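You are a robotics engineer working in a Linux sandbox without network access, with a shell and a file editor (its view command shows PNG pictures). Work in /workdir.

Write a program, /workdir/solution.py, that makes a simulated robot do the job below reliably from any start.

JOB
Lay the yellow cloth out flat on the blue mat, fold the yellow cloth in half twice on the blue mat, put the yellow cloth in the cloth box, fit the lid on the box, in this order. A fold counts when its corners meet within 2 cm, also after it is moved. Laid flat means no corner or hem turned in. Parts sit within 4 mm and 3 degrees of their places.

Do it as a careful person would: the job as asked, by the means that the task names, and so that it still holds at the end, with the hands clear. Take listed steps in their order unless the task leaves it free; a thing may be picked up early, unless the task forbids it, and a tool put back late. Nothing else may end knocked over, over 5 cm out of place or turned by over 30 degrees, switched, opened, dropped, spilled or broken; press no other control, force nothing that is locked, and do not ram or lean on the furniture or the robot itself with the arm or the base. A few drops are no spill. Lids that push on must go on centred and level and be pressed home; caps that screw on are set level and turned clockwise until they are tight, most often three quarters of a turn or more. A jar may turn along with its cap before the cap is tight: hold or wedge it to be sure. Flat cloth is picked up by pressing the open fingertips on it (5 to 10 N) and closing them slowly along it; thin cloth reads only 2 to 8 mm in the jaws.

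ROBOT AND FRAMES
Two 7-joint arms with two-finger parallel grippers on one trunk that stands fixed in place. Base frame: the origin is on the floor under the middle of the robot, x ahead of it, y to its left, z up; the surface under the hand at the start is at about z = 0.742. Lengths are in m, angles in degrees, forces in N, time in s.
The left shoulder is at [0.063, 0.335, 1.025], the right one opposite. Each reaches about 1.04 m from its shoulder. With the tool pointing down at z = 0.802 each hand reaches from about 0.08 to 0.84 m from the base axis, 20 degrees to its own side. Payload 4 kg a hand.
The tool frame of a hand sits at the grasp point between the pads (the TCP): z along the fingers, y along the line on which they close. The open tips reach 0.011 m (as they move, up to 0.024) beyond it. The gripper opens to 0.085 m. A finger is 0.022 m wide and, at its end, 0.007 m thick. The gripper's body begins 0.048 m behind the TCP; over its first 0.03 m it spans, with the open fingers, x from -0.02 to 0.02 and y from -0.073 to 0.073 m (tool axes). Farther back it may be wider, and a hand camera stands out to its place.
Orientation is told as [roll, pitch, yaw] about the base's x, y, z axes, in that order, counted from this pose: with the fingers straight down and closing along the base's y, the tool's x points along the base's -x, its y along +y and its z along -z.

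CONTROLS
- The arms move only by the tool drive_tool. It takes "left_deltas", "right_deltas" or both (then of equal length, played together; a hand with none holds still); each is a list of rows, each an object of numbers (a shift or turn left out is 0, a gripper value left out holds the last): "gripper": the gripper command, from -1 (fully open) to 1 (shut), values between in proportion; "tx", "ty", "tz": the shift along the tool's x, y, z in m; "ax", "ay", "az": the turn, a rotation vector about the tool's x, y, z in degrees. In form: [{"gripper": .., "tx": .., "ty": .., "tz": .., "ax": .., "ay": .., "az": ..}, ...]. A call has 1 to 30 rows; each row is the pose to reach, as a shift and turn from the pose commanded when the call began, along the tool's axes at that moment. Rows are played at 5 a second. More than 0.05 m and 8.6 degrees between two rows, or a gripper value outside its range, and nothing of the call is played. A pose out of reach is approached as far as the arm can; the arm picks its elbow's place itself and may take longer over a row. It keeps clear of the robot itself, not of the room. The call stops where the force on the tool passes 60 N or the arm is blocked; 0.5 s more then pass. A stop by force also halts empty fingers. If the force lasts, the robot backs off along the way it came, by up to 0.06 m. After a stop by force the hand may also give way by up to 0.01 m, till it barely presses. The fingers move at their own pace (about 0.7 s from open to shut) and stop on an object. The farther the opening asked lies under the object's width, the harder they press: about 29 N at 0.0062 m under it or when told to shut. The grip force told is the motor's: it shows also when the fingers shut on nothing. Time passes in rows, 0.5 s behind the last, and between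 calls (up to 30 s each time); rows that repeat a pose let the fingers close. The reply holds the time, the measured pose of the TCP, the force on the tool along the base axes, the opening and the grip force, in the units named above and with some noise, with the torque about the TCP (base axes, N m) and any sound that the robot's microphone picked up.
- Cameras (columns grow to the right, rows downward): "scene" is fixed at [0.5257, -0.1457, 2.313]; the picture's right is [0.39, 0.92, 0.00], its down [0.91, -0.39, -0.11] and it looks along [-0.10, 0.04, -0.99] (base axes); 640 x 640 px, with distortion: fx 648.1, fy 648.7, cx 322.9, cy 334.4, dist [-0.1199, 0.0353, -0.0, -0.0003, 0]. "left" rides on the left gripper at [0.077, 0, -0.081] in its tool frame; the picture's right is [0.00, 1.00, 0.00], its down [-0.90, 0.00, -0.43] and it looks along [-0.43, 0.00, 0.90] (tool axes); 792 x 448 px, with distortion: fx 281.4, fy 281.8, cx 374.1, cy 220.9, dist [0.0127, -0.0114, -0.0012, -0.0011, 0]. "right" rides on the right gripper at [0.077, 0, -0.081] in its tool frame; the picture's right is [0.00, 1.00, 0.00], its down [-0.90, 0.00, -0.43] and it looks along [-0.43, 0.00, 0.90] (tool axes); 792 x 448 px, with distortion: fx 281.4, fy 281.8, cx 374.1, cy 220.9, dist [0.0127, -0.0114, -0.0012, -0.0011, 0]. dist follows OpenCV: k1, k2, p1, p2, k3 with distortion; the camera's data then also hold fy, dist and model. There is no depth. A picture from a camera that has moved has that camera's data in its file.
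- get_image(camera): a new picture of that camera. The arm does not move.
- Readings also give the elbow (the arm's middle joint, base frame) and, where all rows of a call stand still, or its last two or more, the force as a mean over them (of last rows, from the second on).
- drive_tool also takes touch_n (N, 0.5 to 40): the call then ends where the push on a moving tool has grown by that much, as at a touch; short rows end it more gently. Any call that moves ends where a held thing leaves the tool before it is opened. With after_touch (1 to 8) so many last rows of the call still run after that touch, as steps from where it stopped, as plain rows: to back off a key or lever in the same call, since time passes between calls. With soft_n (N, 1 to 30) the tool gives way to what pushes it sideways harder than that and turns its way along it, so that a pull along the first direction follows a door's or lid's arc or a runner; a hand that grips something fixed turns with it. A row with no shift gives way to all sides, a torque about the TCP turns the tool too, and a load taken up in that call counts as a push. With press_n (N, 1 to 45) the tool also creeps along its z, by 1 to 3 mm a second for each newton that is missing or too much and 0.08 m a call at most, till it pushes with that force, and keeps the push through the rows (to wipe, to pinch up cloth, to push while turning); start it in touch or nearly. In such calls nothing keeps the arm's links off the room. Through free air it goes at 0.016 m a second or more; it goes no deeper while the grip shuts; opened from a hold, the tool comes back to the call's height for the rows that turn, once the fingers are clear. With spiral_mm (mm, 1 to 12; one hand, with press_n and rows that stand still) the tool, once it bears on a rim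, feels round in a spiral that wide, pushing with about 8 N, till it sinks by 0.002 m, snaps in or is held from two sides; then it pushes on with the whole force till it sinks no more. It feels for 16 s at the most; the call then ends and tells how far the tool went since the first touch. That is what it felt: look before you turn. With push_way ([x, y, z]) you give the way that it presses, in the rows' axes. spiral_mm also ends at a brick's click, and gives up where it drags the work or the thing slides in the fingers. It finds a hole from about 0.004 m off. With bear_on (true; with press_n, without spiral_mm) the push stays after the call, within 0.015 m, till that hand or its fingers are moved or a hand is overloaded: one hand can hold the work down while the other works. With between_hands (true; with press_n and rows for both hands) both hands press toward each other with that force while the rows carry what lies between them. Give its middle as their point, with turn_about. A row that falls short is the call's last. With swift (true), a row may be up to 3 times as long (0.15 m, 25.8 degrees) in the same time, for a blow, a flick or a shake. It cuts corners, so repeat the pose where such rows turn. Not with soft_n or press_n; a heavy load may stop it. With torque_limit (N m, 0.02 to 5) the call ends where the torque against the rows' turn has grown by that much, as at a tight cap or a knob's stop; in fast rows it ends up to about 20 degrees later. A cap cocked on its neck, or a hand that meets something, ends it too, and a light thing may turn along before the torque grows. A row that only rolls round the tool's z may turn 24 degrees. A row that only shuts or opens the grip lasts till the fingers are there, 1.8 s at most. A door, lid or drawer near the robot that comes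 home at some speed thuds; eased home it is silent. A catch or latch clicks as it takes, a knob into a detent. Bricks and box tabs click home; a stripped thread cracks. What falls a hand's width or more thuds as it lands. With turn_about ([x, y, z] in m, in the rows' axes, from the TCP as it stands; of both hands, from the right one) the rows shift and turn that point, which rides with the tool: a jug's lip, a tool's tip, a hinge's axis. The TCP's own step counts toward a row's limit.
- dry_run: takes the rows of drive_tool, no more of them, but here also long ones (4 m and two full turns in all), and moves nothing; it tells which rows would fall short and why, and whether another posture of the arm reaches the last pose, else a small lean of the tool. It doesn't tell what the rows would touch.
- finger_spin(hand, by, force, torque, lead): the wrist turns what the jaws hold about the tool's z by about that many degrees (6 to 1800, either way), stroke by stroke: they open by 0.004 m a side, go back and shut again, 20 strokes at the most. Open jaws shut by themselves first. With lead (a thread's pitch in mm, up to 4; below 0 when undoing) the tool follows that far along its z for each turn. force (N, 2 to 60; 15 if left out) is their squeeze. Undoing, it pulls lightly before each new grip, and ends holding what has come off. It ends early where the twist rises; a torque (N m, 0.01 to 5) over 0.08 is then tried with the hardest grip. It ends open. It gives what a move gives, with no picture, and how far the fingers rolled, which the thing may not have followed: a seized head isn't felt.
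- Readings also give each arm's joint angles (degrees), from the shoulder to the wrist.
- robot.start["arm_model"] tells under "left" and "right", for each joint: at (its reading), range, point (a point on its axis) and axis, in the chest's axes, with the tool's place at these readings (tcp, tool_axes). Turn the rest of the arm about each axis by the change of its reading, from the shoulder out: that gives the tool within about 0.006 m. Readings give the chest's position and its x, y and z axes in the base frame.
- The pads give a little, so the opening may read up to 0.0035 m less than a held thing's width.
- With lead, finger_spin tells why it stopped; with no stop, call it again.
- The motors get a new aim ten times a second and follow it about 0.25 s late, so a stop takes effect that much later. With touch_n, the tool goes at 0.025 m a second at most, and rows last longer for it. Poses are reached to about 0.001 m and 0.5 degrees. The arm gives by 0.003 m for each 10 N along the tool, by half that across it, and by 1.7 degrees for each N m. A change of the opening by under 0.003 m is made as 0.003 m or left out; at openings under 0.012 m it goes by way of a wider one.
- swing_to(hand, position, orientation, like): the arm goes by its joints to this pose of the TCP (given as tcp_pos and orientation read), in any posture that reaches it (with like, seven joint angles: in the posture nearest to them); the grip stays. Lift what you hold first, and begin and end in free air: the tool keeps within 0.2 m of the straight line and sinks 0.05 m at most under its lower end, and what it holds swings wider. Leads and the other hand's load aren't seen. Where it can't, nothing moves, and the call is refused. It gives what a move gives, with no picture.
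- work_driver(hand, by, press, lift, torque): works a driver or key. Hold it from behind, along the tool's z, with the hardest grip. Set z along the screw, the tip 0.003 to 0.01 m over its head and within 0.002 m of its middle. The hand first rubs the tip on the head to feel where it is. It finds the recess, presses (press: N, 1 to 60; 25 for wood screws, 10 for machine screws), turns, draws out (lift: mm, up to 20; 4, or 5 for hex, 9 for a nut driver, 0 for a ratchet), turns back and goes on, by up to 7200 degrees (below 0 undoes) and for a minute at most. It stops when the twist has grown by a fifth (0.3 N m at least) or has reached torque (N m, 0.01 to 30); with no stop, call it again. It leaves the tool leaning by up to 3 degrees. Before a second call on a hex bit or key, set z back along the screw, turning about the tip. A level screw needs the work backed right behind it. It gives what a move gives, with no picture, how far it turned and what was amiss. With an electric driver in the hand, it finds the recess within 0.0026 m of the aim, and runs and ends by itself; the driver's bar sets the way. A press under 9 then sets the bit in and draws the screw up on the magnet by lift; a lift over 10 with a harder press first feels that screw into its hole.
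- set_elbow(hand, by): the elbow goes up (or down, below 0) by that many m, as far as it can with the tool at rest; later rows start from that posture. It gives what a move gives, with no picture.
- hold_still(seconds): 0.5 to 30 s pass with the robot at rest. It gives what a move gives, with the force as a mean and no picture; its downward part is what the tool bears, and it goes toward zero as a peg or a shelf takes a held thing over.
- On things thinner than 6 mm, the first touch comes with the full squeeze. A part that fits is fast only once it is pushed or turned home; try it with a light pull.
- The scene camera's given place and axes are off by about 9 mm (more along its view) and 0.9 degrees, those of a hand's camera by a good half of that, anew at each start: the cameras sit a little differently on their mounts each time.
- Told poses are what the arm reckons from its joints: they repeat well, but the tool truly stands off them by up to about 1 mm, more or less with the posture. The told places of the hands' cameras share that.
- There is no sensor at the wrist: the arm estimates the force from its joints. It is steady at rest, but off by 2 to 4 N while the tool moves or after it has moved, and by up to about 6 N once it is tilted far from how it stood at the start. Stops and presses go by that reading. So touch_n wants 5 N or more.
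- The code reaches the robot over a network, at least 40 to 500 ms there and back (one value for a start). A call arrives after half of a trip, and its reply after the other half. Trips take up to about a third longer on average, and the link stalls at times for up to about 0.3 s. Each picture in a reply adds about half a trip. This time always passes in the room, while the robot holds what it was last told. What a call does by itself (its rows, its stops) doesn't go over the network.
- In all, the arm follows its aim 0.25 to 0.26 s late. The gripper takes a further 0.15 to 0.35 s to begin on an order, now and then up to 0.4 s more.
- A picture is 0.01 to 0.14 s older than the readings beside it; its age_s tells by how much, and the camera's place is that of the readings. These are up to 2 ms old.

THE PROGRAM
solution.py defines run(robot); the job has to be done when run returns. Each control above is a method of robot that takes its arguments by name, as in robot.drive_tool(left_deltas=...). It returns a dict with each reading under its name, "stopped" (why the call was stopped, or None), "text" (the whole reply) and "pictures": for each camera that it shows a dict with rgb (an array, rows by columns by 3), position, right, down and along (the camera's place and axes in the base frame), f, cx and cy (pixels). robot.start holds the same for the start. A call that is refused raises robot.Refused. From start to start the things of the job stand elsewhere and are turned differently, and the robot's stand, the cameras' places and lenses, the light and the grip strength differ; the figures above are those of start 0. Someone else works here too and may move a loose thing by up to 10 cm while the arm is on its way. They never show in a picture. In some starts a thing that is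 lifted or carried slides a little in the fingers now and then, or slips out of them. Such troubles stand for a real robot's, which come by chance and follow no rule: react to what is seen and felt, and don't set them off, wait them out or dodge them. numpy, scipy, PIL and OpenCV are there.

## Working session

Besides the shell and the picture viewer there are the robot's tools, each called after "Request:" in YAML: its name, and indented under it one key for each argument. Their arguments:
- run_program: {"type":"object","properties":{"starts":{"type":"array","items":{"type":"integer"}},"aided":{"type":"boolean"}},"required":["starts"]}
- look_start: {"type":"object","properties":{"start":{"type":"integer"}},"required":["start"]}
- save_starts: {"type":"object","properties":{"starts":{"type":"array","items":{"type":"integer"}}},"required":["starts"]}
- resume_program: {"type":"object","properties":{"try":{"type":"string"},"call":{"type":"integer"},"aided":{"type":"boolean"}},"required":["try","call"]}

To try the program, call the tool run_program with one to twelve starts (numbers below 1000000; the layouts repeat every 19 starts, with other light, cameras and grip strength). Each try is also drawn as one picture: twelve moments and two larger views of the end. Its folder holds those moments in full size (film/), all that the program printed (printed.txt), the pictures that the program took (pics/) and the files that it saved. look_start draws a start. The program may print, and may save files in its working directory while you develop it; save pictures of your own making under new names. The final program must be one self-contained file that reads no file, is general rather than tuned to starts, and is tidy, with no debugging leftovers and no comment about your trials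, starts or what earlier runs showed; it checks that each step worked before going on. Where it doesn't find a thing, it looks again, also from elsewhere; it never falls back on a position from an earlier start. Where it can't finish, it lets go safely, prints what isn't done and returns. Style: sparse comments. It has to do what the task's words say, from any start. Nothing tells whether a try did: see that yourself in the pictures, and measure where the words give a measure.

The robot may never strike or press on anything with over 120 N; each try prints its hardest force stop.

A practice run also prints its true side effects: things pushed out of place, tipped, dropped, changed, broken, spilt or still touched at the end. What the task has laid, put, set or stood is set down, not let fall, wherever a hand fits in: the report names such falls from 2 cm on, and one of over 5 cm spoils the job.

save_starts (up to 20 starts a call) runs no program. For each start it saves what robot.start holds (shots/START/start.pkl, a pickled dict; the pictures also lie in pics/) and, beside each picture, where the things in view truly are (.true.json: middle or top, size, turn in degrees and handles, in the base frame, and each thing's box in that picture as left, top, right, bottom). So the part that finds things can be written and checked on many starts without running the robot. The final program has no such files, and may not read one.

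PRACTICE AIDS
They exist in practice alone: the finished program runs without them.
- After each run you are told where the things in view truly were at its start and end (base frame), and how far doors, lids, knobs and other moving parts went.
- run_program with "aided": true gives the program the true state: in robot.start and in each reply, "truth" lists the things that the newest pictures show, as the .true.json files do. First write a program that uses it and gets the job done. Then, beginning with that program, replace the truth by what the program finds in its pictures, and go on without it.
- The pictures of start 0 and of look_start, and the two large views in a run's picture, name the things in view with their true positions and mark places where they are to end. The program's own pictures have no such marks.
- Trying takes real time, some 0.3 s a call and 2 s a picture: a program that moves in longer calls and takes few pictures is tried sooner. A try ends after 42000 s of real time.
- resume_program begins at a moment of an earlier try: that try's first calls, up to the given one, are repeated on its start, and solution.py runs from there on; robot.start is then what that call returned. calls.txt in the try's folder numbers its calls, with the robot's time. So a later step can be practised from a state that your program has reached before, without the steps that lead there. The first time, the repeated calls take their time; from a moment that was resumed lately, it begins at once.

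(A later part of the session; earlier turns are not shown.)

```bash
cd /workdir && cat dev/x37.py dev/x29.py dev/strips.py dev/tops.py dev/off.py dev/f2.py build.py; ls runs | tail -50; python3 dev/f2.py 069; python3 dev/f2.py 076
```

```text
def run(robot):
    job = self = dbg_resume(robot); arms = job.arms; _LIMIT[0] = _N[0] + 150
    def st(name):
        self.look("right"); k = job.frame.from_base(np.array(_T["yellow cloth"]["own_corners"])) @ turn_z(_A[0]) * 1000
        dbg("ST", _N[0], name, "Ua La Ub", *["(%d %d %d)" % tuple(np.round(k[i] - k[0])) for i in (2, 1, 3)], "Lb", np.round(k[0]), "G%d" % max(norm(a - b) for a in k for b in k), arms.width("right"))
    def fold(centre, way, path):
        start = dict(self.arms.at)
        span = start["left"][:2] - start["right"][:2]
        def at(ahead, z, turn, lean, grip, push=0, lean_left=0):
            turn += wrap(bearing(across(way)) - bearing(span), 360)
            axes = turn_z(turn)[:2, :2]
            return {h: spot(centre + ahead * way + SIDE[h] * axes @ (span - push * unit(span)) / 2, z, s[3] + turn, grip,
                            axes @ (s[4:6] - (lean if h == "right" else lean_left) * across(unit(span)))) for h, s in start.items()}
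        self.move_pair([{h: spot(z=z) for h in HANDS} for z in (0.14, 0.15, 0.16, 0.17, 0.185, 0.185)], 0.015)
        self.move_pair([at(-0.16, 0.19, 0, 0, 0)] * 5, 0.02); st("hang")
        for push in (0.004, 0.008, 0.004):
            self.move_pair([at(-0.16, 0.19, 0, 0, 0, push)] * 3, 0.02); st("push%d" % (push * 1000))
        snap(self, "pushed")
        for p in path[:-4]:
            self.move_pair([at(*p, push)], 0.015); st(str(p))
        def again(name, pts, step=0.015):
            self.move_pair([at(0, 0.11, -4, 0, 0, push), at(-0.1, 0.19, 0, 0, 0, push)] + [at(-0.16, 0.19, 0, 0, 0, push)] * 5, 0.02); st("hang")
            self.move_pair([at(a, z, t, l, 0, push, ll) for a, z, t, l, ll in pts], step); st(name)
        again("both lean", [(-0.16, 0.172, 0, 0, 0), (-0.12, 0.158, 0, 0, 0), (-0.03, 0.095, 0, 0, 0), (0.02, 0.04, 0, 18, 18), (0.06, 0.016, 0, 38, 38), (0.09, 0.012, 0, 42, 42)])
        again("early lean", [(-0.16, 0.175, 0, 20, 20), (-0.1, 0.158, 0, 40, 40), (0.0, 0.095, 0, 45, 45), (0.06, 0.04, 0, 45, 45), (0.09, 0.014, 0, 45, 45)])
        again("fast", [(-0.16, 0.172, 0, 0, 0), (-0.1, 0.158, 0, 0, 0), (0.0, 0.095, 0, 0, 0), (0.07, 0.04, 0, 0, 0), (0.11, 0.012, 0, 0, 0)], 0.045)
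    self.fold = fold
    try:
        for h in HANDS: arms.at[h][3] = wrap(arms.at[h][3], 360)
        slab = self.survey().rectangle(); _A[0] = slab.yaw
        self.fold_again(slab)
    except Exception:
        dbg(_tb.format_exc()); print(_tb.format_exc()[-60:])

def run(robot):
    robot = DbgRobot(robot); job = Job(robot); _LIMIT[0] = 420
    try:
        job.get_ready(); job.carry_lid(LID_PARK)
        while True:
            job.pack_cloth(); dbg("STEP packed")
    except Exception:
        dbg(_tb.format_exc()); print(_tb.format_exc()[-40:])
import sys; sys.path.insert(0,'/workdir/dev')
from off import *
P=lambda l:np.array([[int(x) for x in m.split()] for m in re.findall(r'\((-?\d+ -?\d+ -?\d+)\)',l)])
T=[]
for d in sorted(glob.glob(f'/workdir/runs/{sys.argv[1]}_*')):
    run=os.path.basename(d); log=open(d+'/log.txt').read()
    for m in re.finditer(r'^-- (\d+) drag (.*)',log,re.M):
        n=int(m[1]); k=P(m[2]); v=view_at(run,n); sh=Shape([v]); eye,ax=v.pose()
        out=-across(unit(ax[0,:2]))
        p=(sh.outline-eye[:2])@np.array([out,across(out)]).T; xy=eye[:2]+out*p[abs(p[:,1])<0.02,0].min()
        o=np.argsort(k[:,1]); tr=[]
        for pair in (o[:2],o[2:]):
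            L,U=sorted(pair,key=lambda i:k[i,2]); tr.append(int(k[U,0]-k[L,0]))
        offsets=np.arange(-0.02,0.045,0.0005)
        places=xy+np.linspace(-0.15,0.15,300)[:,None,None]*across(out)+offsets[:,None]*out
        rgb=v.sample(at_height(places,0.001))[0]
        red=rgb[...,0].reshape(30,10,-1).mean(1); red/=np.percentile(red,85,axis=1,keepdims=True)+1
        edges=offsets[np.argmax(red>0.7,1)]
        shadow=cv2.morphologyEx(red,cv2.MORPH_BLACKHAT,np.ones((1,9)))*(abs(offsets-edges[:,None]-0.012)<0.0105)
        strips=(offsets[shadow.argmax(1)]-edges)*(shadow.max(1)>0.04)
        print(run[9:],n,tr,np.round(np.median(strips.reshape(3,-1),1)*1000,1),''.join('%x'%min(15,round(s*1000)) if s else '.' for s in strips))
        T.append(cv2.resize(rgb[:,20:90].transpose(1,0,2)[...,::-1].astype(np.uint8),(450,60)))
while len(T)%4: T.append(T[0]*0)
cv2.imwrite('/tmp/a.png',np.vstack([np.hstack(T[i:i+4]) for i in range(0,len(T),4)]))
import sys; sys.path.insert(0,'/workdir/dev')
from off import *
P=lambda l:np.array([[int(x) for x in m.split()] for m in re.findall(r'\((-?\d+ -?\d+ -?\d+)\)',l)])
def hems(view, start, end, inward):
    offsets = np.arange(-0.02, 0.05, 0.0005)
    count = round(norm(end - start) / 0.01)
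    places = np.linspace(start, end, 10 * count)[:, None] + offsets[:, None] * inward
    rgb = view.sample(at_height(places, 0.003))[0]
    m = rgb.reshape(count, 10, -1, 3).mean(1)
    edges = offsets[np.argmax(yellowness(m) > 0.7*np.percentile(yellowness(m),70,axis=1,keepdims=True), 1)]
    red = m[..., 0] / (np.median(m[:, 60:, 0], axis=1, keepdims=True) + 1)
    shadow = cv2.morphologyEx(red, cv2.MORPH_BLACKHAT, np.ones((1, 9))) * (abs(offsets - edges[:, None] - 0.02) < 0.0185)
    return edges, (offsets[shadow.argmax(1)] - edges) * (shadow.max(1) > 0.035), shadow, rgb
T=[]
for d in sorted(glob.glob(f'/workdir/runs/{sys.argv[1]}_*')):
    run=os.path.basename(d); log=open(d+'/log.txt').read()
    for m in re.finditer(r'^-- (\d+) top (.*)',log,re.M):
        n=int(m[1]); k=P(m[2]); v=view_at(run,n); sh=Shape([v],0.004); eye,ax=v.pose()
        inw=-across(unit(ax[0,:2]))
        c=Corner(sh.outline[np.argmin(sh.outline@inw)],inw,1); c=sh.square_corner(c) or c
        G=max(norm(a-b) for a in k for b in k); txt=[]; ims=[]
        for s in (-1,1):
            along,inn=heading(bearing(inw)+45*s),heading(bearing(inw)-45*s)
            e,st,sha,rgb=hems(v,c.xy+0.01*along,c.xy+0.11*along,inn)
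            txt.append(' '.join('%2d'%round(x*1000) if x else ' .' for x in st)+' s%2d'%(100*np.median(sha.max(1))))
            ims.append(np.hstack([cv2.resize(rgb[:,30:120].transpose(1,0,2)[...,::-1].astype(np.uint8),(130,90)),cv2.cvtColor(cv2.resize(np.clip(sha[:,30:120].T*2500,0,255).astype(np.uint8),(130,90),interpolation=0),cv2.COLOR_GRAY2BGR)]))
        print('%2s %3d G%2d'%(run[9:],n,G),' | '.join(txt)); im=np.vstack(ims); cv2.putText(im,'%s:%d G%d'%(run[9:],n,G),(2,85),0,0.4,(0,0,0),1); T.append(im)
while len(T)%7: T.append(T[0]*0)
cv2.imwrite('/tmp/a.png',np.vstack([np.hstack(T[i:i+7]) for i in range(0,len(T),7)]))
# offline helpers: load the sources, a run's state and its pictures
import glob,json,re,sys,types,os
src=''.join(open(f).read() for f in sorted(glob.glob('/workdir/src/[a-z]_*.py')))
src='\n'.join(l for l in src.split('\n') if '#DBG' not in l)
exec(compile(src,'src','exec'))
def state(run,call=10**9):
    S=json.load(open(f'/workdir/runs/{run}/state.json')); k=max([int(c) for c in S if int(c)<=call] or [min(map(int,S))]); s=S[str(k)]
    fr=Frame(); fr.origin,fr.axes=np.array(s['origin']),np.array(s['axes']); return fr,s
def view(run,name):
    fr,s=state(run); cam=name.split('_')[1]
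    p=json.load(open(f'/workdir/runs/{run}/pics/{name}.json')); p['rgb']=cv2.imread(f'/workdir/runs/{run}/pics/{name}.png')[...,::-1]
    return View(p,fr,np.array(s['mounts'][cam]),cam if cam!='scene' else None)
def pic_of(run,call):
    calls=[x.split() for x in open(f'/workdir/runs/{run}/calls.txt') if x[0].isdigit()]
    pics=sorted((p for p in glob.glob(f'/workdir/runs/{run}/pics/*.png') if '/000_' not in p),key=lambda p:int(os.path.basename(p).split('_')[0]))
    ks=[int(x[0]) for x in calls if x[3].startswith('get_image')][-len(pics):]
    return os.path.basename(pics[max(i for i,k in enumerate(ks) if k<=call)])[:-4]
def view_at(run,call): return view(run,pic_of(run,call))
# f2.py RUN [starts]: true corners through each second fold and stow, relative to their mean, layers from bottom to top
import sys,glob,numpy as np,re
def rot(a): a=np.radians(a); return np.array([[np.cos(a),-np.sin(a),0],[np.sin(a),np.cos(a),0],[0,0,1]])
gap=lambda k:max(np.linalg.norm(a-b) for a in k for b in k)
ds=[f'/workdir/runs/{sys.argv[1]}_start{s}' for s in sys.argv[2:]] or sorted(glob.glob(f'/workdir/runs/{sys.argv[1]}_*'))
for d in ds:
    L=open(d+'/log.txt').read().split('\n'); o=[]
    for i,l in enumerate(L):
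        m=re.match(r'\[(\d+)\] (survey|boxed) cover (\S+) rect (\S+)x(\S+) yaw (\S+) misfit (\S+)',l)
        if m and 'TRUE' in L[i+1] and float(m[7])<0.03 and float(m[4])<0.2:
            k=np.array(eval(re.search(r'\[\[.*\]\]',L[i+1])[0]))@rot(float(m[6]))*1000
            if gap(k)<60:
                order=np.argsort(k[:,2],kind='stable'); c=k.mean(0)
                o.append(f"[{m[1]}]{'Q' if m[2]=='survey' else 'BOX'} "+' '.join('%d(%d %d %d)'%(j,*np.round(k[j]-c)[:2],k[j,2]) for j in order)+' G%d'%gap(k)+('\n   ' if m[2]=='boxed' else ''))
            elif float(m[3])>0.45:
                pairs=sorted(((np.linalg.norm(k[a]-k[b]),a,b) for a in range(4) for b in range(a)))[:2]
                o.append(f"[{m[1]}]H "+' '.join('%d-%d(%d %d %d)'%(a,b,*np.round(k[a]-k[b])) for _,a,b in sorted(pairs,key=lambda p:k[p[1],1])))
    if o: print(d.split('start')[1],' '.join(o).rstrip())
import sys, re, glob, json, pickle
final = '--final' in sys.argv
mains = [a for a in sys.argv[1:] if not a.startswith('--')]
parts = sorted(glob.glob('/workdir/src/[a-z]_*.py'))
parts += mains
text = ''.join(open(p).read() for p in parts)
if final:
    text = ''.join(l for l in text.splitlines(True) if '#DBG' not in l)
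else:
    extra = open('/workdir/src/dbg.py').read()
    for a in sys.argv:
        if a.startswith('--resume='):
            run, call = a[9:].split(':'); call = int(call)
            st = json.load(open(f'/workdir/runs/{run}/state.json'))
            if 'origin' not in st: st = st[str(max([int(k) for k in st if int(k) <= call + 2] or [min(map(int, st))]))]
            am = pickle.load(open('/workdir/shots/%d/start.pkl' % (int(run.split('start')[1]) % 19), 'rb'))['arm_model']
            st.update(call=call, arm_model={h: {'point': [list(map(float, p)) for p in am[h]['point']]} for h in ('left', 'right')})
            extra += 'RESUME = ' + repr(st) + '\n'
    text = text.replace('\nclass Trouble(', extra + '\nclass Trouble(', 1)
compile(text, 'solution.py', 'exec')
open('/workdir/solution.py', 'w').write(text)
print(len(text.splitlines()), 'lines')
054_start5
054_start6
054_start7
054_start8
054_start9
055_start5
056_start10
057_start10
058_start10
059_start0
059_start1
059_start11
059_start13
059_start14
059_start15
059_start17
059_start2
059_start4
059_start6
059_start8
059_start9
060_start6
061_start6
062_start6
063_start6
064_start10
064_start11
064_start12
064_start15
064_start16
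064_start17
064_start18
064_start3
064_start4
064_start5
064_start6
064_start7
065_start10
066_start10
067_start10
068_start10
069_start10
070_start10
071_start10
072_start10
073_start10
074_start10
075_start10
076_start10
077_start10
10 [126]H 2-1(-3 2 2) 3-0(-4 1 1) [159]Q 0(-7 -9 1) 2(-3 -1 1) 3(-5 -12 4) 1(16 22 6) G39
10 [126]H 2-1(-3 2 2) 3-0(-4 1 1)
```

```bash
cd /workdir && python3 dev/f2.py 064; python3 dev/f2s.py 064 | cut -c1-220; cat dev/f2s.py dev/st.py dev/seq.py
```

```text
10 [123]H 2-1(-3 2 2) 3-0(-4 1 1) [158]Q 2(-1 -10 1) 0(0 4 3) 1(-3 2 3) 3(3 4 5) G14 [180]BOX 2(-1 -5 6) 1(-2 1 8) 0(0 2 9) 3(3 2 10) G9
    [186]Q 2(-1 -5 6) 1(-2 1 8) 0(0 2 9) 3(3 2 10) G9
11 [249]H 3-0(6 4 0) 2-1(3 5 -1) [282]Q 0(-1 -11 1) 1(4 6 2) 3(1 0 2) 2(-5 6 3) G18 [305]BOX 0(-2 -5 6) 3(0 0 6) 1(4 2 10) 2(-2 3 10) G10
    [311]Q 0(-3 -5 6) 3(0 0 6) 1(5 2 10) 2(-2 3 10) G10 [413]H 2-1(7 -4 0) 3-0(3 -2 -3)
12 [149]H 2-1(5 -1 0) 3-0(6 1 0) [182]Q 1(0 -8 1) 2(4 3 1) 0(1 4 2) 3(-6 1 2) G11 [204]BOX 1(0 -2 5) 2(4 2 5) 3(-2 0 7) 0(-2 -1 8) G7
    [210]Q 1(1 -2 5) 2(3 2 5) 3(-2 0 7) 0(-2 -1 8) G7
15 [129]H 2-1(4 -1 0) 3-0(2 2 -1) [156]Q 1(3 -6 1) 2(2 1 2) 3(-9 2 3) 0(4 3 5) G13 [180]BOX 1(1 -1 5) 2(1 5 5) 3(-3 7 9) 0(1 -11 10) G18
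    [186]Q 1(1 -1 5) 2(1 5 5) 3(-3 7 9) 0(1 -11 10) G18 [285]H 3-0(-9 4 0) 2-1(-8 3 1) [318]Q 3(1 -10 1) 0(2 -1 2) 1(-2 8 3) 2(-1 4 5) G18 [341]BOX 2(-19 -28 5) 3(4 1 6) 0(8 12 7) 1(6 14 8) G49
    [347]Q 2(-20 -28 5) 3(4 1 6) 0(8 12 7) 1(6 14 8) G49
16 [150]H 2-1(5 -1 -8) 3-0(8 1 -2) [184]Q 1(2 -9 0) 2(-5 3 1) 3(-8 2 4) 0(11 4 6) G18 [206]BOX 1(6 -6 4) 2(-2 5 5) 3(-6 4 9) 0(2 -3 12) G16
    [212]Q 1(6 -6 4) 2(-2 5 5) 3(-6 4 9) 0(2 -3 12) G16 [306]H 1-0(9 0 0) 3-2(-7 -10 0) [340]Q 0(-10 -11 1) 1(-3 7 1) 2(1 3 4) 3(13 1 4) G25 [362]BOX 0(-11 -3 5) 1(-4 13 5) 2(1 -3 10) 3(14 -6 10) G26
    [368]Q 0(-11 -3 5) 1(-5 12 5) 2(1 -3 10) 3(14 -6 10) G26
17 [241]H 2-1(5 -5 -4) 3-0(5 0 0) [279]Q 0(-13 -15 1) 1(14 15 1) 2(13 20 1) 3(-15 -19 1) G48 [361]H 2-1(-9 0 1) 3-0(-5 -5 -1) [396]Q 1(-25 -17 1) 2(-1 -8 1) 3(17 1 2) 0(9 24 3) G53
3 [159]H 2-1(-8 1 2) 3-0(-6 -5 0) [192]Q 1(0 3 1) 2(4 -2 1) 0(-11 1 3) 3(8 -1 4) G19 [214]BOX 2(-4 -1 5) 1(-6 2 6) 0(-11 3 7) 3(22 -4 8) G33
    [220]Q 2(-4 -1 5) 1(-6 2 6) 0(-11 3 7) 3(22 -4 8) G33 [312]H 3-2(-7 8 0) 1-0(-10 -7 -3)
4 [127]H 2-1(1 5 -1) 3-0(9 3 -3) [153]Q 1(6 -3 1) 2(-12 -3 1) 3(-6 2 2) 0(12 4 7) G24 [175]BOX 1(16 6 5) 2(-3 7 5) 3(-1 9 6) 0(-11 -21 10) G38
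    [181]Q 1(16 6 5) 2(-3 7 5) 3(-1 9 6) 0(-12 -21 10) G38
5 [123]H 2-1(-1 2 0) 3-0(-3 -14 17) [156]Q 1(-3 6 1) 2(-3 -13 1) 0(-3 8 4) 3(9 -1 20) G25 [178]BOX 1(-4 8 5) 2(-3 -9 5) 0(1 9 9) 3(6 -8 24) G27
    [184]Q 1(-4 8 5) 2(-4 -9 5) 0(1 9 9) 3(6 -8 24) G27
6 [107]H 1-0(4 -4 0) 3-2(-1 -10 -1) [134]Q 0(-10 -15 3) 1(-6 6 4) 2(1 5 4) 3(15 3 4) G30 [156]BOX 0(-6 -2 6) 2(-1 -4 7) 1(-4 14 8) 3(11 -8 8) G26
    [162]Q 0(-6 -2 6) 2(-1 -4 7) 1(-4 14 8) 3(11 -8 8) G26 [243]H 2-1(-6 -2 1) 3-0(-8 -4 6) [284]Q 0(-6 5 1) 1(-1 3 1) 2(2 -12 1) 3(5 4 8) G17 [306]BOX 1(-1 3 5) 2(2 -5 5) 0(-4 2 6) 3(3 -1 12) G9
    [312]Q 1(-1 3 5) 2(2 -5 5) 0(-4 2 6) 3(3 -1 12) G9 [406]H 3-2(-5 2 2) 1-0(1 2 -5)
7 [122]H 2-1(11 -1 0) 3-0(5 0 -1) [169]Q 1(-5 -14 1) 2(6 2 1) 3(-4 8 2) 0(2 4 4) G23 [191]BOX 1(-3 -8 5) 2(5 6 5) 3(1 9 7) 0(-3 -7 10) G17
    [197]Q 1(-3 -8 5) 2(5 6 5) 3(1 9 7) 0(-3 -7 10) G17 [301]H 3-0(-4 5 0) 2-1(-4 0 3) [335]Q 0(3 3 1) 1(-6 5 1) 3(-1 -14 1) 2(5 7 3) G21 [358]BOX 0(3 2 5) 3(0 -4 5) 1(-4 1 6) 2(1 2 9) G7
    [364]Q 0(3 2 5) 3(0 -4 5) 1(-4 1 6) 2(1 2 9) G7
10:150 [0, 2, 8] H a(-3 1) b(-4 0) pin a(16 -3) b(3 0) l:4.0/5 r:1.6/37 l:2.9/37
     up a(8 3) b(0 4) z [22 22] hang a(8 3) b(0 5) [27 27] | dow (0 -15) (-2 -3) (4 0) G16 | top (-1 -14) (-3 -3) (3 0) G15 | top (-1 -7) (-2 -1) (3 0) G9
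11:274 [0, 7, 8] H a(-6 -4) b(-3 -5) pin a(5 -5) b(12 -5) l:1.6/34 r:1.6/35
     up a(5 1) b(10 2) z [23 23] hang a(4 1) b(10 2) [28 29] | dow (4 -17) (5 -6) (9 2) G19 | top (4 -16) (6 -5) (9 1) G17 | top (0 -8) (3 -3) (7 -1) G10
12:175 [0, 7, 9] H a(-5 2) b(-6 -1) pin a(2 3) b(13 5) l:1.5/31 r:1.5/31
     up a(1 2) b(8 2) z [23 25] hang a(2 1) b(7 2) [28 30] | dow (5 -10) (10 1) (6 3) G13 | top (7 -10) (10 1) (7 2) G12 | top (2 -2) (5 2) (-1 -1) G7
15:149 [0, 13] H a(-4 2) b(-3 -2) pin a(11 1) b(15 2) l:2.0/15 r:2.0/7 r:1.6/39
     up a(8 1) b(13 3) z [23 23] hang a(6 0) b(11 3) [29 29] | dow (10 -11) (9 -2) (13 1) G15 | top (11 -7) (10 0) (13 2) G13 | top (4 -8) (4 -2) (3 -18) G18
15:311 [0, 4, 11] H a(-9 4) b(-8 3) pin a(8 4) b(12 5) l:1.6/39 r:1.2/39
     up a(12 0) b(22 -13) z [29 34] hang a(12 0) b(21 -14) [34 41] | dow (1 -20) (3 -11) (9 3) G24 | top (3 -18) (4 -9) (1 -5) G18 | top (-2 -13) (2 -2) (-26 -42) G49
16:177 [0, 2, 10] H a(-5 1) b(-8 -2) pin a(4 6) b(18 5) l:2.0/27 r:1.6/26
     up a(15 4) b(18 0) z [20 23] hang a(13 5) b(17 0) [25 30] | dow (14 -13) (6 0) (18 3) G19 | top (11 -11) (4 1) (18 2) G18 | top (12 -10) (5 1) (9 -7) G16
16:333 [0, 6, 12] H a(-10 -1) b(-8 -9) pin a(7 -1) b(15 -7) l:2.0/27 r:1.6/27
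     up a(0 3) b(13 4) z [23 23] hang a(-1 3) b(12 5) [28 28] | dow (-4 -13) (5 4) (12 0) G20 | top (-10 -13) (-3 4) (13 -2) G25 | top (-12 -1) (-7 15) (13 -2) G26
17:271 [0, 6, 10] H a(-5 4) b(-6 0) pin a(12 1) b(-1 -1) l:1.4/26 r:0.4/26 r:1.4/26
     up a(10 3) b(4 -3) z [17 54] hang a(11 3) b(4 -4) [21 59] | dow (36 31) (34 37) (3 5) G50
17:387 [0, 2, 10] H a(-10 -1) b(-5 -5) pin a(16 -9) b(5 -9) l:1.4/25 r:0.7/26
     up a(28 -13) b(0 21) z [29  1] hang a(28 -14) b(2 24) [34  3]
3:185 [0, 2, 14] H a(-8 0) b(-6 -5) pin a(17 -4) b(18 -3) l:1.7/31 r:1.7/31
     up a(12 3) b(21 5) z [20 21] hang a(12 3) b(21 4) [25 26] | dow (23 -10) (17 -5) (20 -2) G25 | top (15 -3) (11 2) (19 -3) G19 | top (7 -4) (5 -1) (33 -6) G33
3:331 [3, 15] H a(-8 8) b(10 7) pin a(9 6) b(25 5) l:1.7/31 r:1.3/31
     up a(6 5) b(17 3) z [25 18]
4:146 [0, 9] H a(-1 -5) b(-9 -3) pin a(12 -5) b(3 -3) l:1.5/29 r:1.5/29
     up a(19 -3) b(16 2) z [25 24] hang a(19 -3) b(16 1) [30 30] | dow (10 -7) (-8 -8) (17 2) G27 | top (11 -5) (-6 -5) (17 2) G24 | top (17 -4) (-2 -2) (-12 -29) G38
5:149 [0, 3, 9] H a(-1 2) b(-3 -15) pin a(18 -5) b(9 -19) l:2.1/26 r:1.5/26
     up a(9 3) b(9 13) z [23 22] hang a(9 4) b(8 15) [27 27] | dow (2 -21) (0 -2) (13 -8) G25 | top (1 -22) (1 -2) (13 -9) G25 | top (-6 -18) (-5 -1) (4 -18) G27
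6:127 [0, 8] H a(-5 4) b(-1 -10) pin a(6 4) b(18 -6) l:1.6/30 r:1.6/30
     up a(6 9) b(18 6) z [20 21] hang a(4 9) b(20 6) [26 27] | dow (-6 -22) (-5 0) (14 -1) G29 | top (-9 -21) (-6 1) (14 -1) G30 | top (-5 2) (-3 19) (12 -3) G26
6:277 [0, 0, 6, 13] H a(-6 -2) b(-8 -4) pin a(14 -4) b(11 -6) l:1.6/29 r:1.6/30
     up a(12 2) b(12 4) z [23 24] hang a(12 2) b(11 6) [28 29] | dow (8 -16) (5 -1) (11 1) G18 | top (8 -15) (4 -1) (10 0) G17 | top (6 -7) (3 1) (7 -3) G9
7:161 [0, 0, 4, 7, 10] H a(-12 1) b(-5 0) pin a(1 3) b(12 1) l:1.6/41 r:1.6/42
     up a(-4 7) b(9 6) z [24 23] hang a(-5 7) b(9 6) [29 28] | dow (-1 -23) (9 -6) (5 -5) G23 | top (-1 -23) (10 -6) (6 -5) G23 | top (-3 -17) (5 -3) (-3 -16) G17
7:327 [0, 4, 10] H a(-4 4) b(-4 0) pin a(3 6) b(19 6) l:1.6/41 r:1.6/41
     up a(6 7) b(15 2) z [20 22] hang a(6 6) b(15 2) [26 28] | dow (5 -20) (10 -1) (11 2) G22 | top (5 -19) (9 -1) (11 3) G22 | top (4 -5) (7 1) (5 1) G7
# f2s.py RUN [starts]: corners through the second fold, as Ua La Lb Ub
import sys,glob,numpy as np,re
ds=[f'/workdir/runs/{sys.argv[1]}_start{s}' for s in sys.argv[2:]] or sorted(glob.glob(f'/workdir/runs/{sys.argv[1]}_*'))
P=lambda l:np.array([[int(x) for x in m.split()] for m in re.findall(r'\((-?\d+ -?\d+ -?\d+)\)',l)])
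gap=lambda k:max(np.linalg.norm(a-b) for a in k for b in k)
for d in ds:
    for part in open(d+'/log.txt').read().split('STEP the second fold')[1:]:
        part=re.split(r'STEP (packed|open|edge|hem)',part)[0]; S={}
        for m in re.finditer(r'^-- (\d+) (\w+) (.*)',part,re.M): S.setdefault(m[2],[]).append((m[1],P(m[3])))
        if 'up' not in S: continue
        k0,k=S['drag'][0][1],S['pinch'][0][1]; o=np.argsort(k[:,1]); mv=S['drag'][-1][1][:,0]*1.01-k0[:,0]
        (La,Ua),(Lb,Ub)=sorted(o[:2],key=lambda i:mv[i]),sorted(o[2:],key=lambda i:mv[i])
        strips=[int(np.median(eval(x) or [0])) for x in re.findall(r'STRIP \[.*?\] (\[.*?\])',part)]
        rel=lambda k,ax:'a(%d %d) b(%d %d)'%(*(k[Ua]-k[La])[ax],*(k[Ub]-k[Lb])[ax])
        stack=lambda k:' '.join('(%d %d)'%tuple((k[i]-k[Lb])[:2]) for i in (Ua,La,Ub))+' G%d'%gap(k)
        print(d.split('start')[1]+':'+S['pinch'][0][0],strips,'H',rel(k0,[0,1]),'pin',rel(k,[0,1]),' '.join(re.findall(r'GRIP \d (.*)',part.split(' up ')[0])))
        print('     up',rel(S['up'][0][1],[0,2]),'z',S['up'][0][1][[La,Lb],2],*(['hang',rel(S['hang'][0][1],[0,2]),S['hang'][0][1][[La,Lb],2]] if 'hang' in S else []),*['| '+n[:3]+' '+stack(k) for n in ('down','top') for _,k in S.get(n,[])])
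# st.py RUN [starts]: corners through the stow, as Ua La Ub relative to Lb
import sys,glob,numpy as np,re
ds=[f'/workdir/runs/{sys.argv[1]}_start{s}' for s in sys.argv[2:]] or sorted(glob.glob(f'/workdir/runs/{sys.argv[1]}_*'))
P=lambda l:np.array([[int(x) for x in m.split()] for m in re.findall(r'\((-?\d+ -?\d+ -?\d+)\)',l)])
gap=lambda k:max(np.linalg.norm(a-b) for a in k for b in k)
for d in ds:
    for part in open(d+'/log.txt').read().split('STEP the second fold')[1:]:
        part=re.split(r'STEP (packed|open|edge|hem)',part)[0]; S={}; seq=[]
        for m in re.finditer(r'^-- (\d+) (\w+) (.*)',part,re.M): S.setdefault(m[2],[]).append((m[1],P(m[3]))); seq.append((m[2],P(m[3]),m[1]))
        if 'gather' not in S: continue
        k0,k=S['drag'][0][1],S['pinch'][0][1]; o=np.argsort(k[:,1]); mv=S['drag'][-1][1][:,0]*1.01-k0[:,0]
        (La,Ua),(Lb,Ub)=sorted(o[:2],key=lambda i:mv[i]),sorted(o[2:],key=lambda i:mv[i])
        stack=lambda k:''.join('(%d %d)'%tuple((k[i]-k[Lb])[:2]) for i in (Ua,La,Ub))+'G%d'%gap(k)
        i=[n for n,_,_ in seq].index('down')
        print(d.split('start')[1]+':'+S['gather'][0][0],' '.join(re.findall(r'GRIP \d (.*)',part.split('STEP put')[1])),*['| '+n[:3]+' '+stack(k) for n,k,_ in seq[i+1:]])
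# seq.py RUNNO: one line per try: steps, cover/misfit after each, troubles
import sys,glob,re
for r in sys.argv[1:]:
  for f in sorted(glob.glob(f'/workdir/runs/{r}*/log.txt'),key=lambda f:int(re.search(r'start(\d+)',f)[1])):
    if '_' in r and not f.endswith(r+'/log.txt'): continue
    o=[]; n=0
    for l in open(f):
        m=re.match(r'\s+#(\d+)',l)
        if m: n=int(m[1]); continue
        m=re.match(r'\[(\d+)\] (survey1?|boxed) cover (\S+) rect (\S+)x(\S+) yaw (\S+) misfit (\S+)',l)
        if m and m[2]!='survey1': o.append(f"[{m[1]}]{float(m[3])*100:.0f}/{float(m[7])*1000:.0f}")
        elif l.startswith('STEP'): o.append(l[5:].strip().replace(' ','').replace('thefirstfold','F1').replace('thesecondfold','F2').replace('puttingtheclothinthebox','STOW').replace('stretch','str'))
        elif l.startswith('TROUBLE'): o.append(f'!{n}:'+l[8:].strip().replace('the ','')[:24].replace(' ','_'))
        elif l.startswith('MISS'): o.append('miss')
        elif l.startswith('gap'): o.append('g%d'%(1000*float(l.split()[1])))
        elif l.startswith('END'): o.append(l.strip())
    print(f.split('/')[-2].replace('_start',':'),' '.join(o))
```

```bash
cd /workdir && grep -h "^ST\|^STRIP\|GRIP" runs/076_start10/log.txt | cut -c1-160; cat dev/x38.py | head -60
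```

```text
STRIP [3, 3, 3] [] 0
STRIP [16, 17, 17] [] 1
STRIP [16, 16, 16] [] 1
STRIP [14, 16, 17] [2, 2] 1
STRIP [7, 9, 13] [10, 10, 9, 9, 8, 8, 7, 7, 6, 5, 5, 5] 21
STRIP [-3, 0, 4] [12, 12, 12, 12, 11, 10, 9, 8, 7, 7, 7, 6] 15
GRIP 0 l:1.6/37 r:1.6/36
ST 175 hang Ua La Ub (4 -14 4) (-13 7 1) (2 24 4) Lb [-39.0, 200.0, 27.0] G38 0.0016
ST 177 push4 Ua La Ub (3 -13 3) (-11 5 1) (3 23 4) Lb [-42.0, 200.0, 27.0] G36 0.0016
ST 179 push8 Ua La Ub (2 -15 3) (-9 3 0) (3 25 3) Lb [-44.0, 199.0, 28.0] G40 0.0016
ST 181 push4 Ua La Ub (4 -16 3) (-8 3 0) (4 23 3) Lb [-46.0, 199.0, 28.0] G38 0.0016
ST 184 (-0.16, 0.172, 0, 0, 0) Ua La Ub (4 -16 3) (-8 3 0) (4 23 3) Lb [-45.0, 199.0, 10.0] G38 0.0016
ST 186 (-0.12, 0.158, 0, 0, 0) Ua La Ub (9 -29 -1) (-6 0 0) (6 8 -1) Lb [-47.0, 184.0, 2.0] G37 0.0016
ST 188 (-0.03, 0.095, -2, 0, 0) Ua La Ub (8 -33 -2) (-4 -5 -1) (7 6 2) Lb [-48.0, 186.0, 2.0] G38 0.0016
ST 190 (0.02, 0.04, -5, 18, 0) Ua La Ub (4 -27 -1) (-3 -5 0) (7 4 2) Lb [-41.0, 180.0, 2.0] G31 0.0016
ST 192 (0.06, 0.016, -8, 38, 0) Ua La Ub (0 -18 -2) (-7 -2 0) (7 2 2) Lb [-25.0, 155.0, 3.0] G22 0.0016
ST 194 (0.09, 0.012, -11, 42, 0) Ua La Ub (-1 -15 -2) (-6 0 0) (7 1 2) Lb [-17.0, 128.0, 3.0] G18 0.0016
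ST 196 hang Ua La Ub (5 -8 2) (-9 2 1) (3 16 4) Lb [-44.0, 206.0, 27.0] G24 0.0016
ST 198 both lean Ua La Ub (13 -1 -3) (-4 1 0) (3 0 1) Lb [-46.0, 117.0, 4.0] G17 0.0016
ST 200 hang Ua La Ub (9 -12 1) (-6 1 1) (6 18 3) Lb [-47.0, 204.0, 28.0] G30 0.0016
ST 202 early lean Ua La Ub (17 -1 -2) (1 1 -1) (4 1 1) Lb [-48.0, 116.0, 3.0] G17 0.0016
ST 204 hang Ua La Ub (9 -16 2) (-3 1 2) (6 12 5) Lb [-49.0, 207.0, 26.0] G27 0.0016
ST 206 fast Ua La Ub (20 -2 -2) (4 -1 -1) (6 -1 1) Lb [-50.0, 97.0, 3.0] G20 0.0016

def run(robot):
    job = self = dbg_resume(robot); arms = job.arms; _LIMIT[0] = _N[0] + 90
    def st(name):
        self.look("right"); k = job.frame.from_base(np.array(_T["yellow cloth"]["own_corners"])) @ turn_z(_A[0]) * 1000
        dbg("ST", _N[0], name, "Ua La Ub", *["(%d %d %d)" % tuple(np.round(k[i] - k[0])) for i in (2, 1, 3)], "Lb", np.round(k[0]), "G%d" % max(norm(a - b) for a in k for b in k), arms.width("right"))
    def nip(h):
        self.touch([h]); self.held[h] = 0
        self.slide_fingers({h: 0.015}, 0.0022)
        if h == "right": snap(self, "w15")
        with suppress(Slipped):
            self.move(0.01, **{h: [spot(z=arms.at[h][2] + 0.0045), spot(), spot(grip=0), spot(), spot(z=0.012), spot()]})
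        dbg("GRIP", arms.width(h), arms.squeeze(h))
    try:
        for h in HANDS: arms.at[h][3] = wrap(arms.at[h][3], 360)
        slab = self.survey().rectangle(); _A[0] = slab.yaw
        out = heading(slab.yaw); hem, crease = (slab.centre + s * out * slab.size[0] / 2 for s in (-1, 1))
        self.travel({"right": spot(hem + 0.02 * out, 0.05, slab.yaw, PINCH, -14 * out), "left": spot(crease - FROM_HEM * out, 0.08, slab.yaw + 180, PINCH, 4 * out)}, 0.05)
        hem, crease = self.edge_under("right", hem, -out), self.edge_under("left", crease, out)
        P = crease - 0.032 * out
        self.move(0.025, left=spot(P, 0.025))
        nip("left")
        pull = 0.012
        for _ in range(4):
            self.move(0.006, left=spot(P + pull * out, 0.02))
            hem, strip = self.strip_under(hem, out); tr(self, "pull%d" % (pull * 1000))
            if strip > 0.0085: break
            pull += 0.011 - strip
        hem = self.edge_under("right", hem, -out)
        depth = np.clip(strip - 0.0035, 0.004, 0.007)
        self.move(0.025, right=spot(hem + (depth - FINGER / 2) * out, 0.016, tilt=2 * out)); dbg("hem", turn_z(-slab.yaw)[:2, :2] @ hem)
        nip("right"); snap(self, "q")
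        self.move(0.01, left=spot(P + (pull - strip + depth - 0.002) * out, 0.08), right=spot(z=0.08))
        self.fold((P + hem) / 2 - 0.01 * across(out), -across(out), SECOND_LAY)
        self.top_view(self.survey().rectangle())
    except Exception:
        dbg(_tb.format_exc()); print(_tb.format_exc()[-60:])
```

```bash
cd /workdir && for r in 070 071 072 073 074 075 077; do echo $r $(grep -h "^GRIP" runs/${r}_start10/log.txt | tr '\n' ' '); done; python3 dev/st.py 064 | cut -c1-250; python3 dev/strips.py 064 | head -40
```

```text
070 GRIP 0.0024
071 GRIP 0 l:2.4/36 GRIP 0 r:1.9/37
072 GRIP 0 l:2.4/36 GRIP 0.0029
073 GRIP 0 l:2.4/36 GRIP 0.0029
074 GRIP 0 l:2.4/36 GRIP 0.0019
075 GRIP 0 l:1.6/37 GRIP 0 r:1.3/37
077 GRIP 0.0016 36.5 GRIP 0.0016 37.0
10:171 r:2.9/37 | top (-1 -14)(-3 -3)(3 0)G15 | gat (-1 -13)(-3 -1)(3 -1)G13 | dra (-2 -13)(-3 -1)(2 -2)G13 | dra (-1 -7)(-3 0)(3 -1)G8 | rel (-2 -7)(-2 -1)(3 0)G9 | box (-1 -7)(-2 -1)(3 0)G9 | top (-1 -7)(-2 -1)(3 0)G9
11:296 r:5.3/4 r:2.9/35 | top (4 -16)(6 -5)(9 1)G17 | gat (4 -16)(5 -4)(8 -1)G16 | dra (-1 -14)(3 -4)(7 -2)G14 | dra (1 -8)(3 -3)(7 -2)G9 | rel (-1 -8)(2 -4)(6 -2)G10 | box (0 -8)(3 -3)(7 -1)G10 | top (0 -8)(3 -3)(7 -1)G10
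12:195 r:2.8/31 | top (7 -10)(10 1)(7 2)G12 | gat (4 -7)(8 3)(4 -6)G12 | dra (1 -8)(9 -1)(0 -6)G13 | dra (1 -4)(6 -1)(-3 -6)G12 | rel (2 -2)(6 1)(-1 0)G7 | box (2 -2)(5 2)(-1 -1)G7 | top (2 -2)(5 2)(-1 -1)G7
15:171 r:3.2/8 r:3.6/6 r:2.8/39 | top (11 -7)(10 0)(13 2)G13 | gat (10 -7)(8 0)(5 -14)G14 | dra (5 -11)(7 -4)(-1 -17)G17 | dra (0 -7)(3 -2)(-4 -17)G17 | rel (1 -8)(3 -3)(-3 -18)G18 | box (4 -8)(4 -2)(3 -18)G18 | top (4 -8)(4 -2)(3 -18)G18
15:332 r:2.0/8 r:2.0/14 | top (3 -18)(4 -9)(1 -5)G18 | gat (0 -13)(2 -4)(-5 -14)G14 | dra (-6 -12)(-1 -5)(-32 -21)G38 | dra (-5 -10)(1 -1)(-37 -31)G48 | rel (-6 -11)(1 -1)(-38 -32)G49 | box (-2 -13)(2 -2)(-26 -42)G49 | top (-2 -13)(2 -2)(-26 -42)G49
16:197 r:2.0/26 | top (11 -11)(4 1)(18 2)G18 | gat (11 -11)(4 2)(17 0)G17 | dra (5 -15)(5 1)(14 -8)G16 | dra (8 -13)(4 0)(6 -9)G16 | rel (7 -13)(4 0)(6 -9)G15 | box (12 -10)(5 1)(9 -7)G16 | top (12 -10)(5 1)(9 -7)G16
16:353 r:2.8/27 | top (-10 -13)(-3 4)(13 -2)G25 | gat (-10 -7)(-3 9)(12 -3)G22 | dra (-11 0)(2 13)(9 -7)G21 | dra (-12 1)(-2 16)(12 -7)G27 | rel (-11 3)(-1 17)(12 -6)G26 | box (-12 -1)(-7 15)(13 -2)G26 | top (-12 -1)(-7 15)(13 -2)G26
3:205 r:2.6/31 | top (15 -3)(11 2)(19 -3)G19 | gat (14 -2)(9 2)(24 -12)G26 | dra (12 -8)(9 -2)(18 -21)G27 | dra (6 -6)(4 -2)(29 -16)G33 | rel (7 -7)(5 -2)(30 -16)G34 | box (7 -4)(5 -1)(33 -6)G33 | top (7 -4)(5 -1)(33 -6)G33
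4:166 r:9.7/26 | top (11 -5)(-6 -5)(17 2)G24 | gat (11 -4)(-6 -5)(14 -3)G20 | dra (9 -8)(-7 -3)(-6 -22)G23 | dra (15 -6)(-3 -2)(-16 -30)G39 | rel (15 -6)(-3 -2)(-17 -28)G39 | box (17 -4)(-2 -2)(-12 -29)G38 | top (17 -4)(-2 -2)(-12 -29)G38
5:169 r:2.4/26 | top (1 -22)(1 -2)(13 -9)G25 | gat (2 -22)(1 -1)(13 -10)G25 | dra (-7 -19)(0 -1)(6 -16)G25 | dra (-9 -16)(-4 0)(0 -18)G27 | rel (-9 -17)(-4 -1)(1 -18)G25 | box (-6 -18)(-5 -1)(4 -18)G27 | top (-6 -18)(-5 -1)(4 -18)G27
6:147 r:3.2/9 | top (-9 -21)(-6 1)(14 -1)G30 | gat (-10 -16)(-7 4)(15 -3)G28 | dra (-8 0)(4 16)(11 -11)G27 | dra (-3 5)(5 19)(10 -8)G27 | rel (-5 4)(3 19)(9 -8)G27 | box (-5 2)(-3 19)(12 -3)G26 | top (-5 2)(-3 19)(12 -3)G26
6:297 r:2.7/30 | top (8 -15)(4 -1)(10 0)G17 | gat (8 -15)(5 0)(10 -2)G17 | dra (1 -15)(4 -4)(7 -7)G15 | dra (3 -8)(4 0)(5 -5)G9 | rel (4 -9)(4 0)(6 -5)G9 | box (6 -7)(3 1)(7 -3)G9 | top (6 -7)(3 1)(7 -3)G9
7:182 r:2.3/41 | top (-1 -23)(10 -6)(6 -5)G23 | gat (-2 -22)(10 -5)(3 -17)G22 | dra (-5 -21)(9 -4)(-1 -17)G22 | dra (-2 -17)(7 -2)(-1 -18)G18 | rel (-3 -17)(6 -2)(-3 -16)G17 | box (-3 -17)(5 -3)(-3 -16)G17 | top (-3 -17)(5 -3)(-3 -16)G17
7:349 r:4.0/5 r:2.9/41 | top (5 -19)(9 -1)(11 3)G22 | gat (5 -19)(10 -1)(7 0)G19 | dra (2 -14)(10 -1)(7 0)G15 | dra (4 -5)(7 1)(4 0)G7 | rel (4 -5)(7 1)(5 1)G7 | box (4 -5)(7 1)(5 1)G7 | top (4 -5)(7 1)(5 1)G7
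10 125 [-3, -4] [0. 0. 0.] ..............................
10 132 [3, 3] [2. 0. 0.] 44.22222222.2................2
10 139 [15, 4] [12.5  8.   3.5] fffdddccbaa999987765554443..34
11 251 [6, -3] [0. 0. 0.] ..............................
11 258 [6, -12] [ 2.3  6.8 11.5] ...23323333556689aa9aaabbcefed
11 264 [6, -11] [ 3.5  7.5 11.5] 4..4444444676678aaaa9abbbcefdd
11 415 [-7, -3] [0. 0. 0.] ..............................
12 151 [-5, 6] [0. 0. 0.] ..............................
12 159 [0, 12] [ 1.   5.8 12.5] .....234555566..899aaacdddddee
12 165 [-1, 11] [ 2.3  9.5 13.5] ..222345666679aaaabbccdeedeeef
15 131 [-4, -3] [0. 0. 0.] ..............................
15 138 [10, 12] [13.  12.3 13. ] ddeddddcdeedcccccddddddedeeedc
15 287 [-9, -8] [0. 0. 0.] ..............................
15 294 [0, 3] [4.5 3.3 3. ] 68555543444344.443.33443334433
15 301 [7, 12] [11.  10.5 10. ] dedcbbbbabbbbbbbbaa9aaaa99abab
16 152 [-5, -8] [0. 0. 0.] ..............................
16 160 [2, 2] [0. 0. 2.] ....................222..23.33
16 167 [2, 19] [ 5.   9.8 16. ] 5545555667889aaabbcddeefffffff
16 308 [10, 8] [0. 0. 0.] ..............................
16 316 [-2, 3] [1.3 5.  7.3] 33.....8897556655..6657ba89a76
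16 323 [-7, 13] [ 9.8 12.  16. ] 77999bcdeeccccccccccddefffffff
17 243 [-5, 6] [0. 0. 0.] ..............................
17 250 [11, 1] [8.8 6.  0. ] bdb999a888777776544433.2......
17 256 [11, 1] [9.8 9.3 5. ] ccbaaaaa9a99abaa9a977775557...
17 363 [-10, 5] [0. 0. 0.] ..............................
17 370 [0, 2] [0. 0. 3.] ..................2.2223433598
17 377 [-15, 4] [13.  10.   7.3] ffeedddddccbbaaba998887787779a
3 161 [-8, 6] [0. 0. 0.] ..............................
3 168 [2, 3] [0.8 0.  1.5] 2..22...22............222..544
3 175 [14, 19] [12.5 14.  15.8] bcc.dddeefffeddffeddf..fffffff
3 314 [-8, 10] [0. 0. 6.] ..................344455677789
3 321 [9, 24] [13.  14.3 20. ] ccdedddeffeeeeefffffffffffffff
4 129 [-1, -9] [0. 0. 0.] ..............................
4 136 [12, 2] [13.8  8.5  5.5] fffefeedddcaa99878777777754433
5 125 [-1, -3] [0. 0. 0.] ..............................
5 132 [-6, 7] [1.8 2.5 1.8] 4....22333444..333.......68844
5 139 [-19, 8] [11.5  8.3  5. ] feccccc.aaaaa9988765.555668743
6 109 [-5, 1] [0. 0. 0.] ..............................
6 117 [5, 16] [ 4.8  7.5 12.3] 8b7445556.667888999aababceddde
6 245 [-6, -8] [0. 0. 0.] ..............................
```

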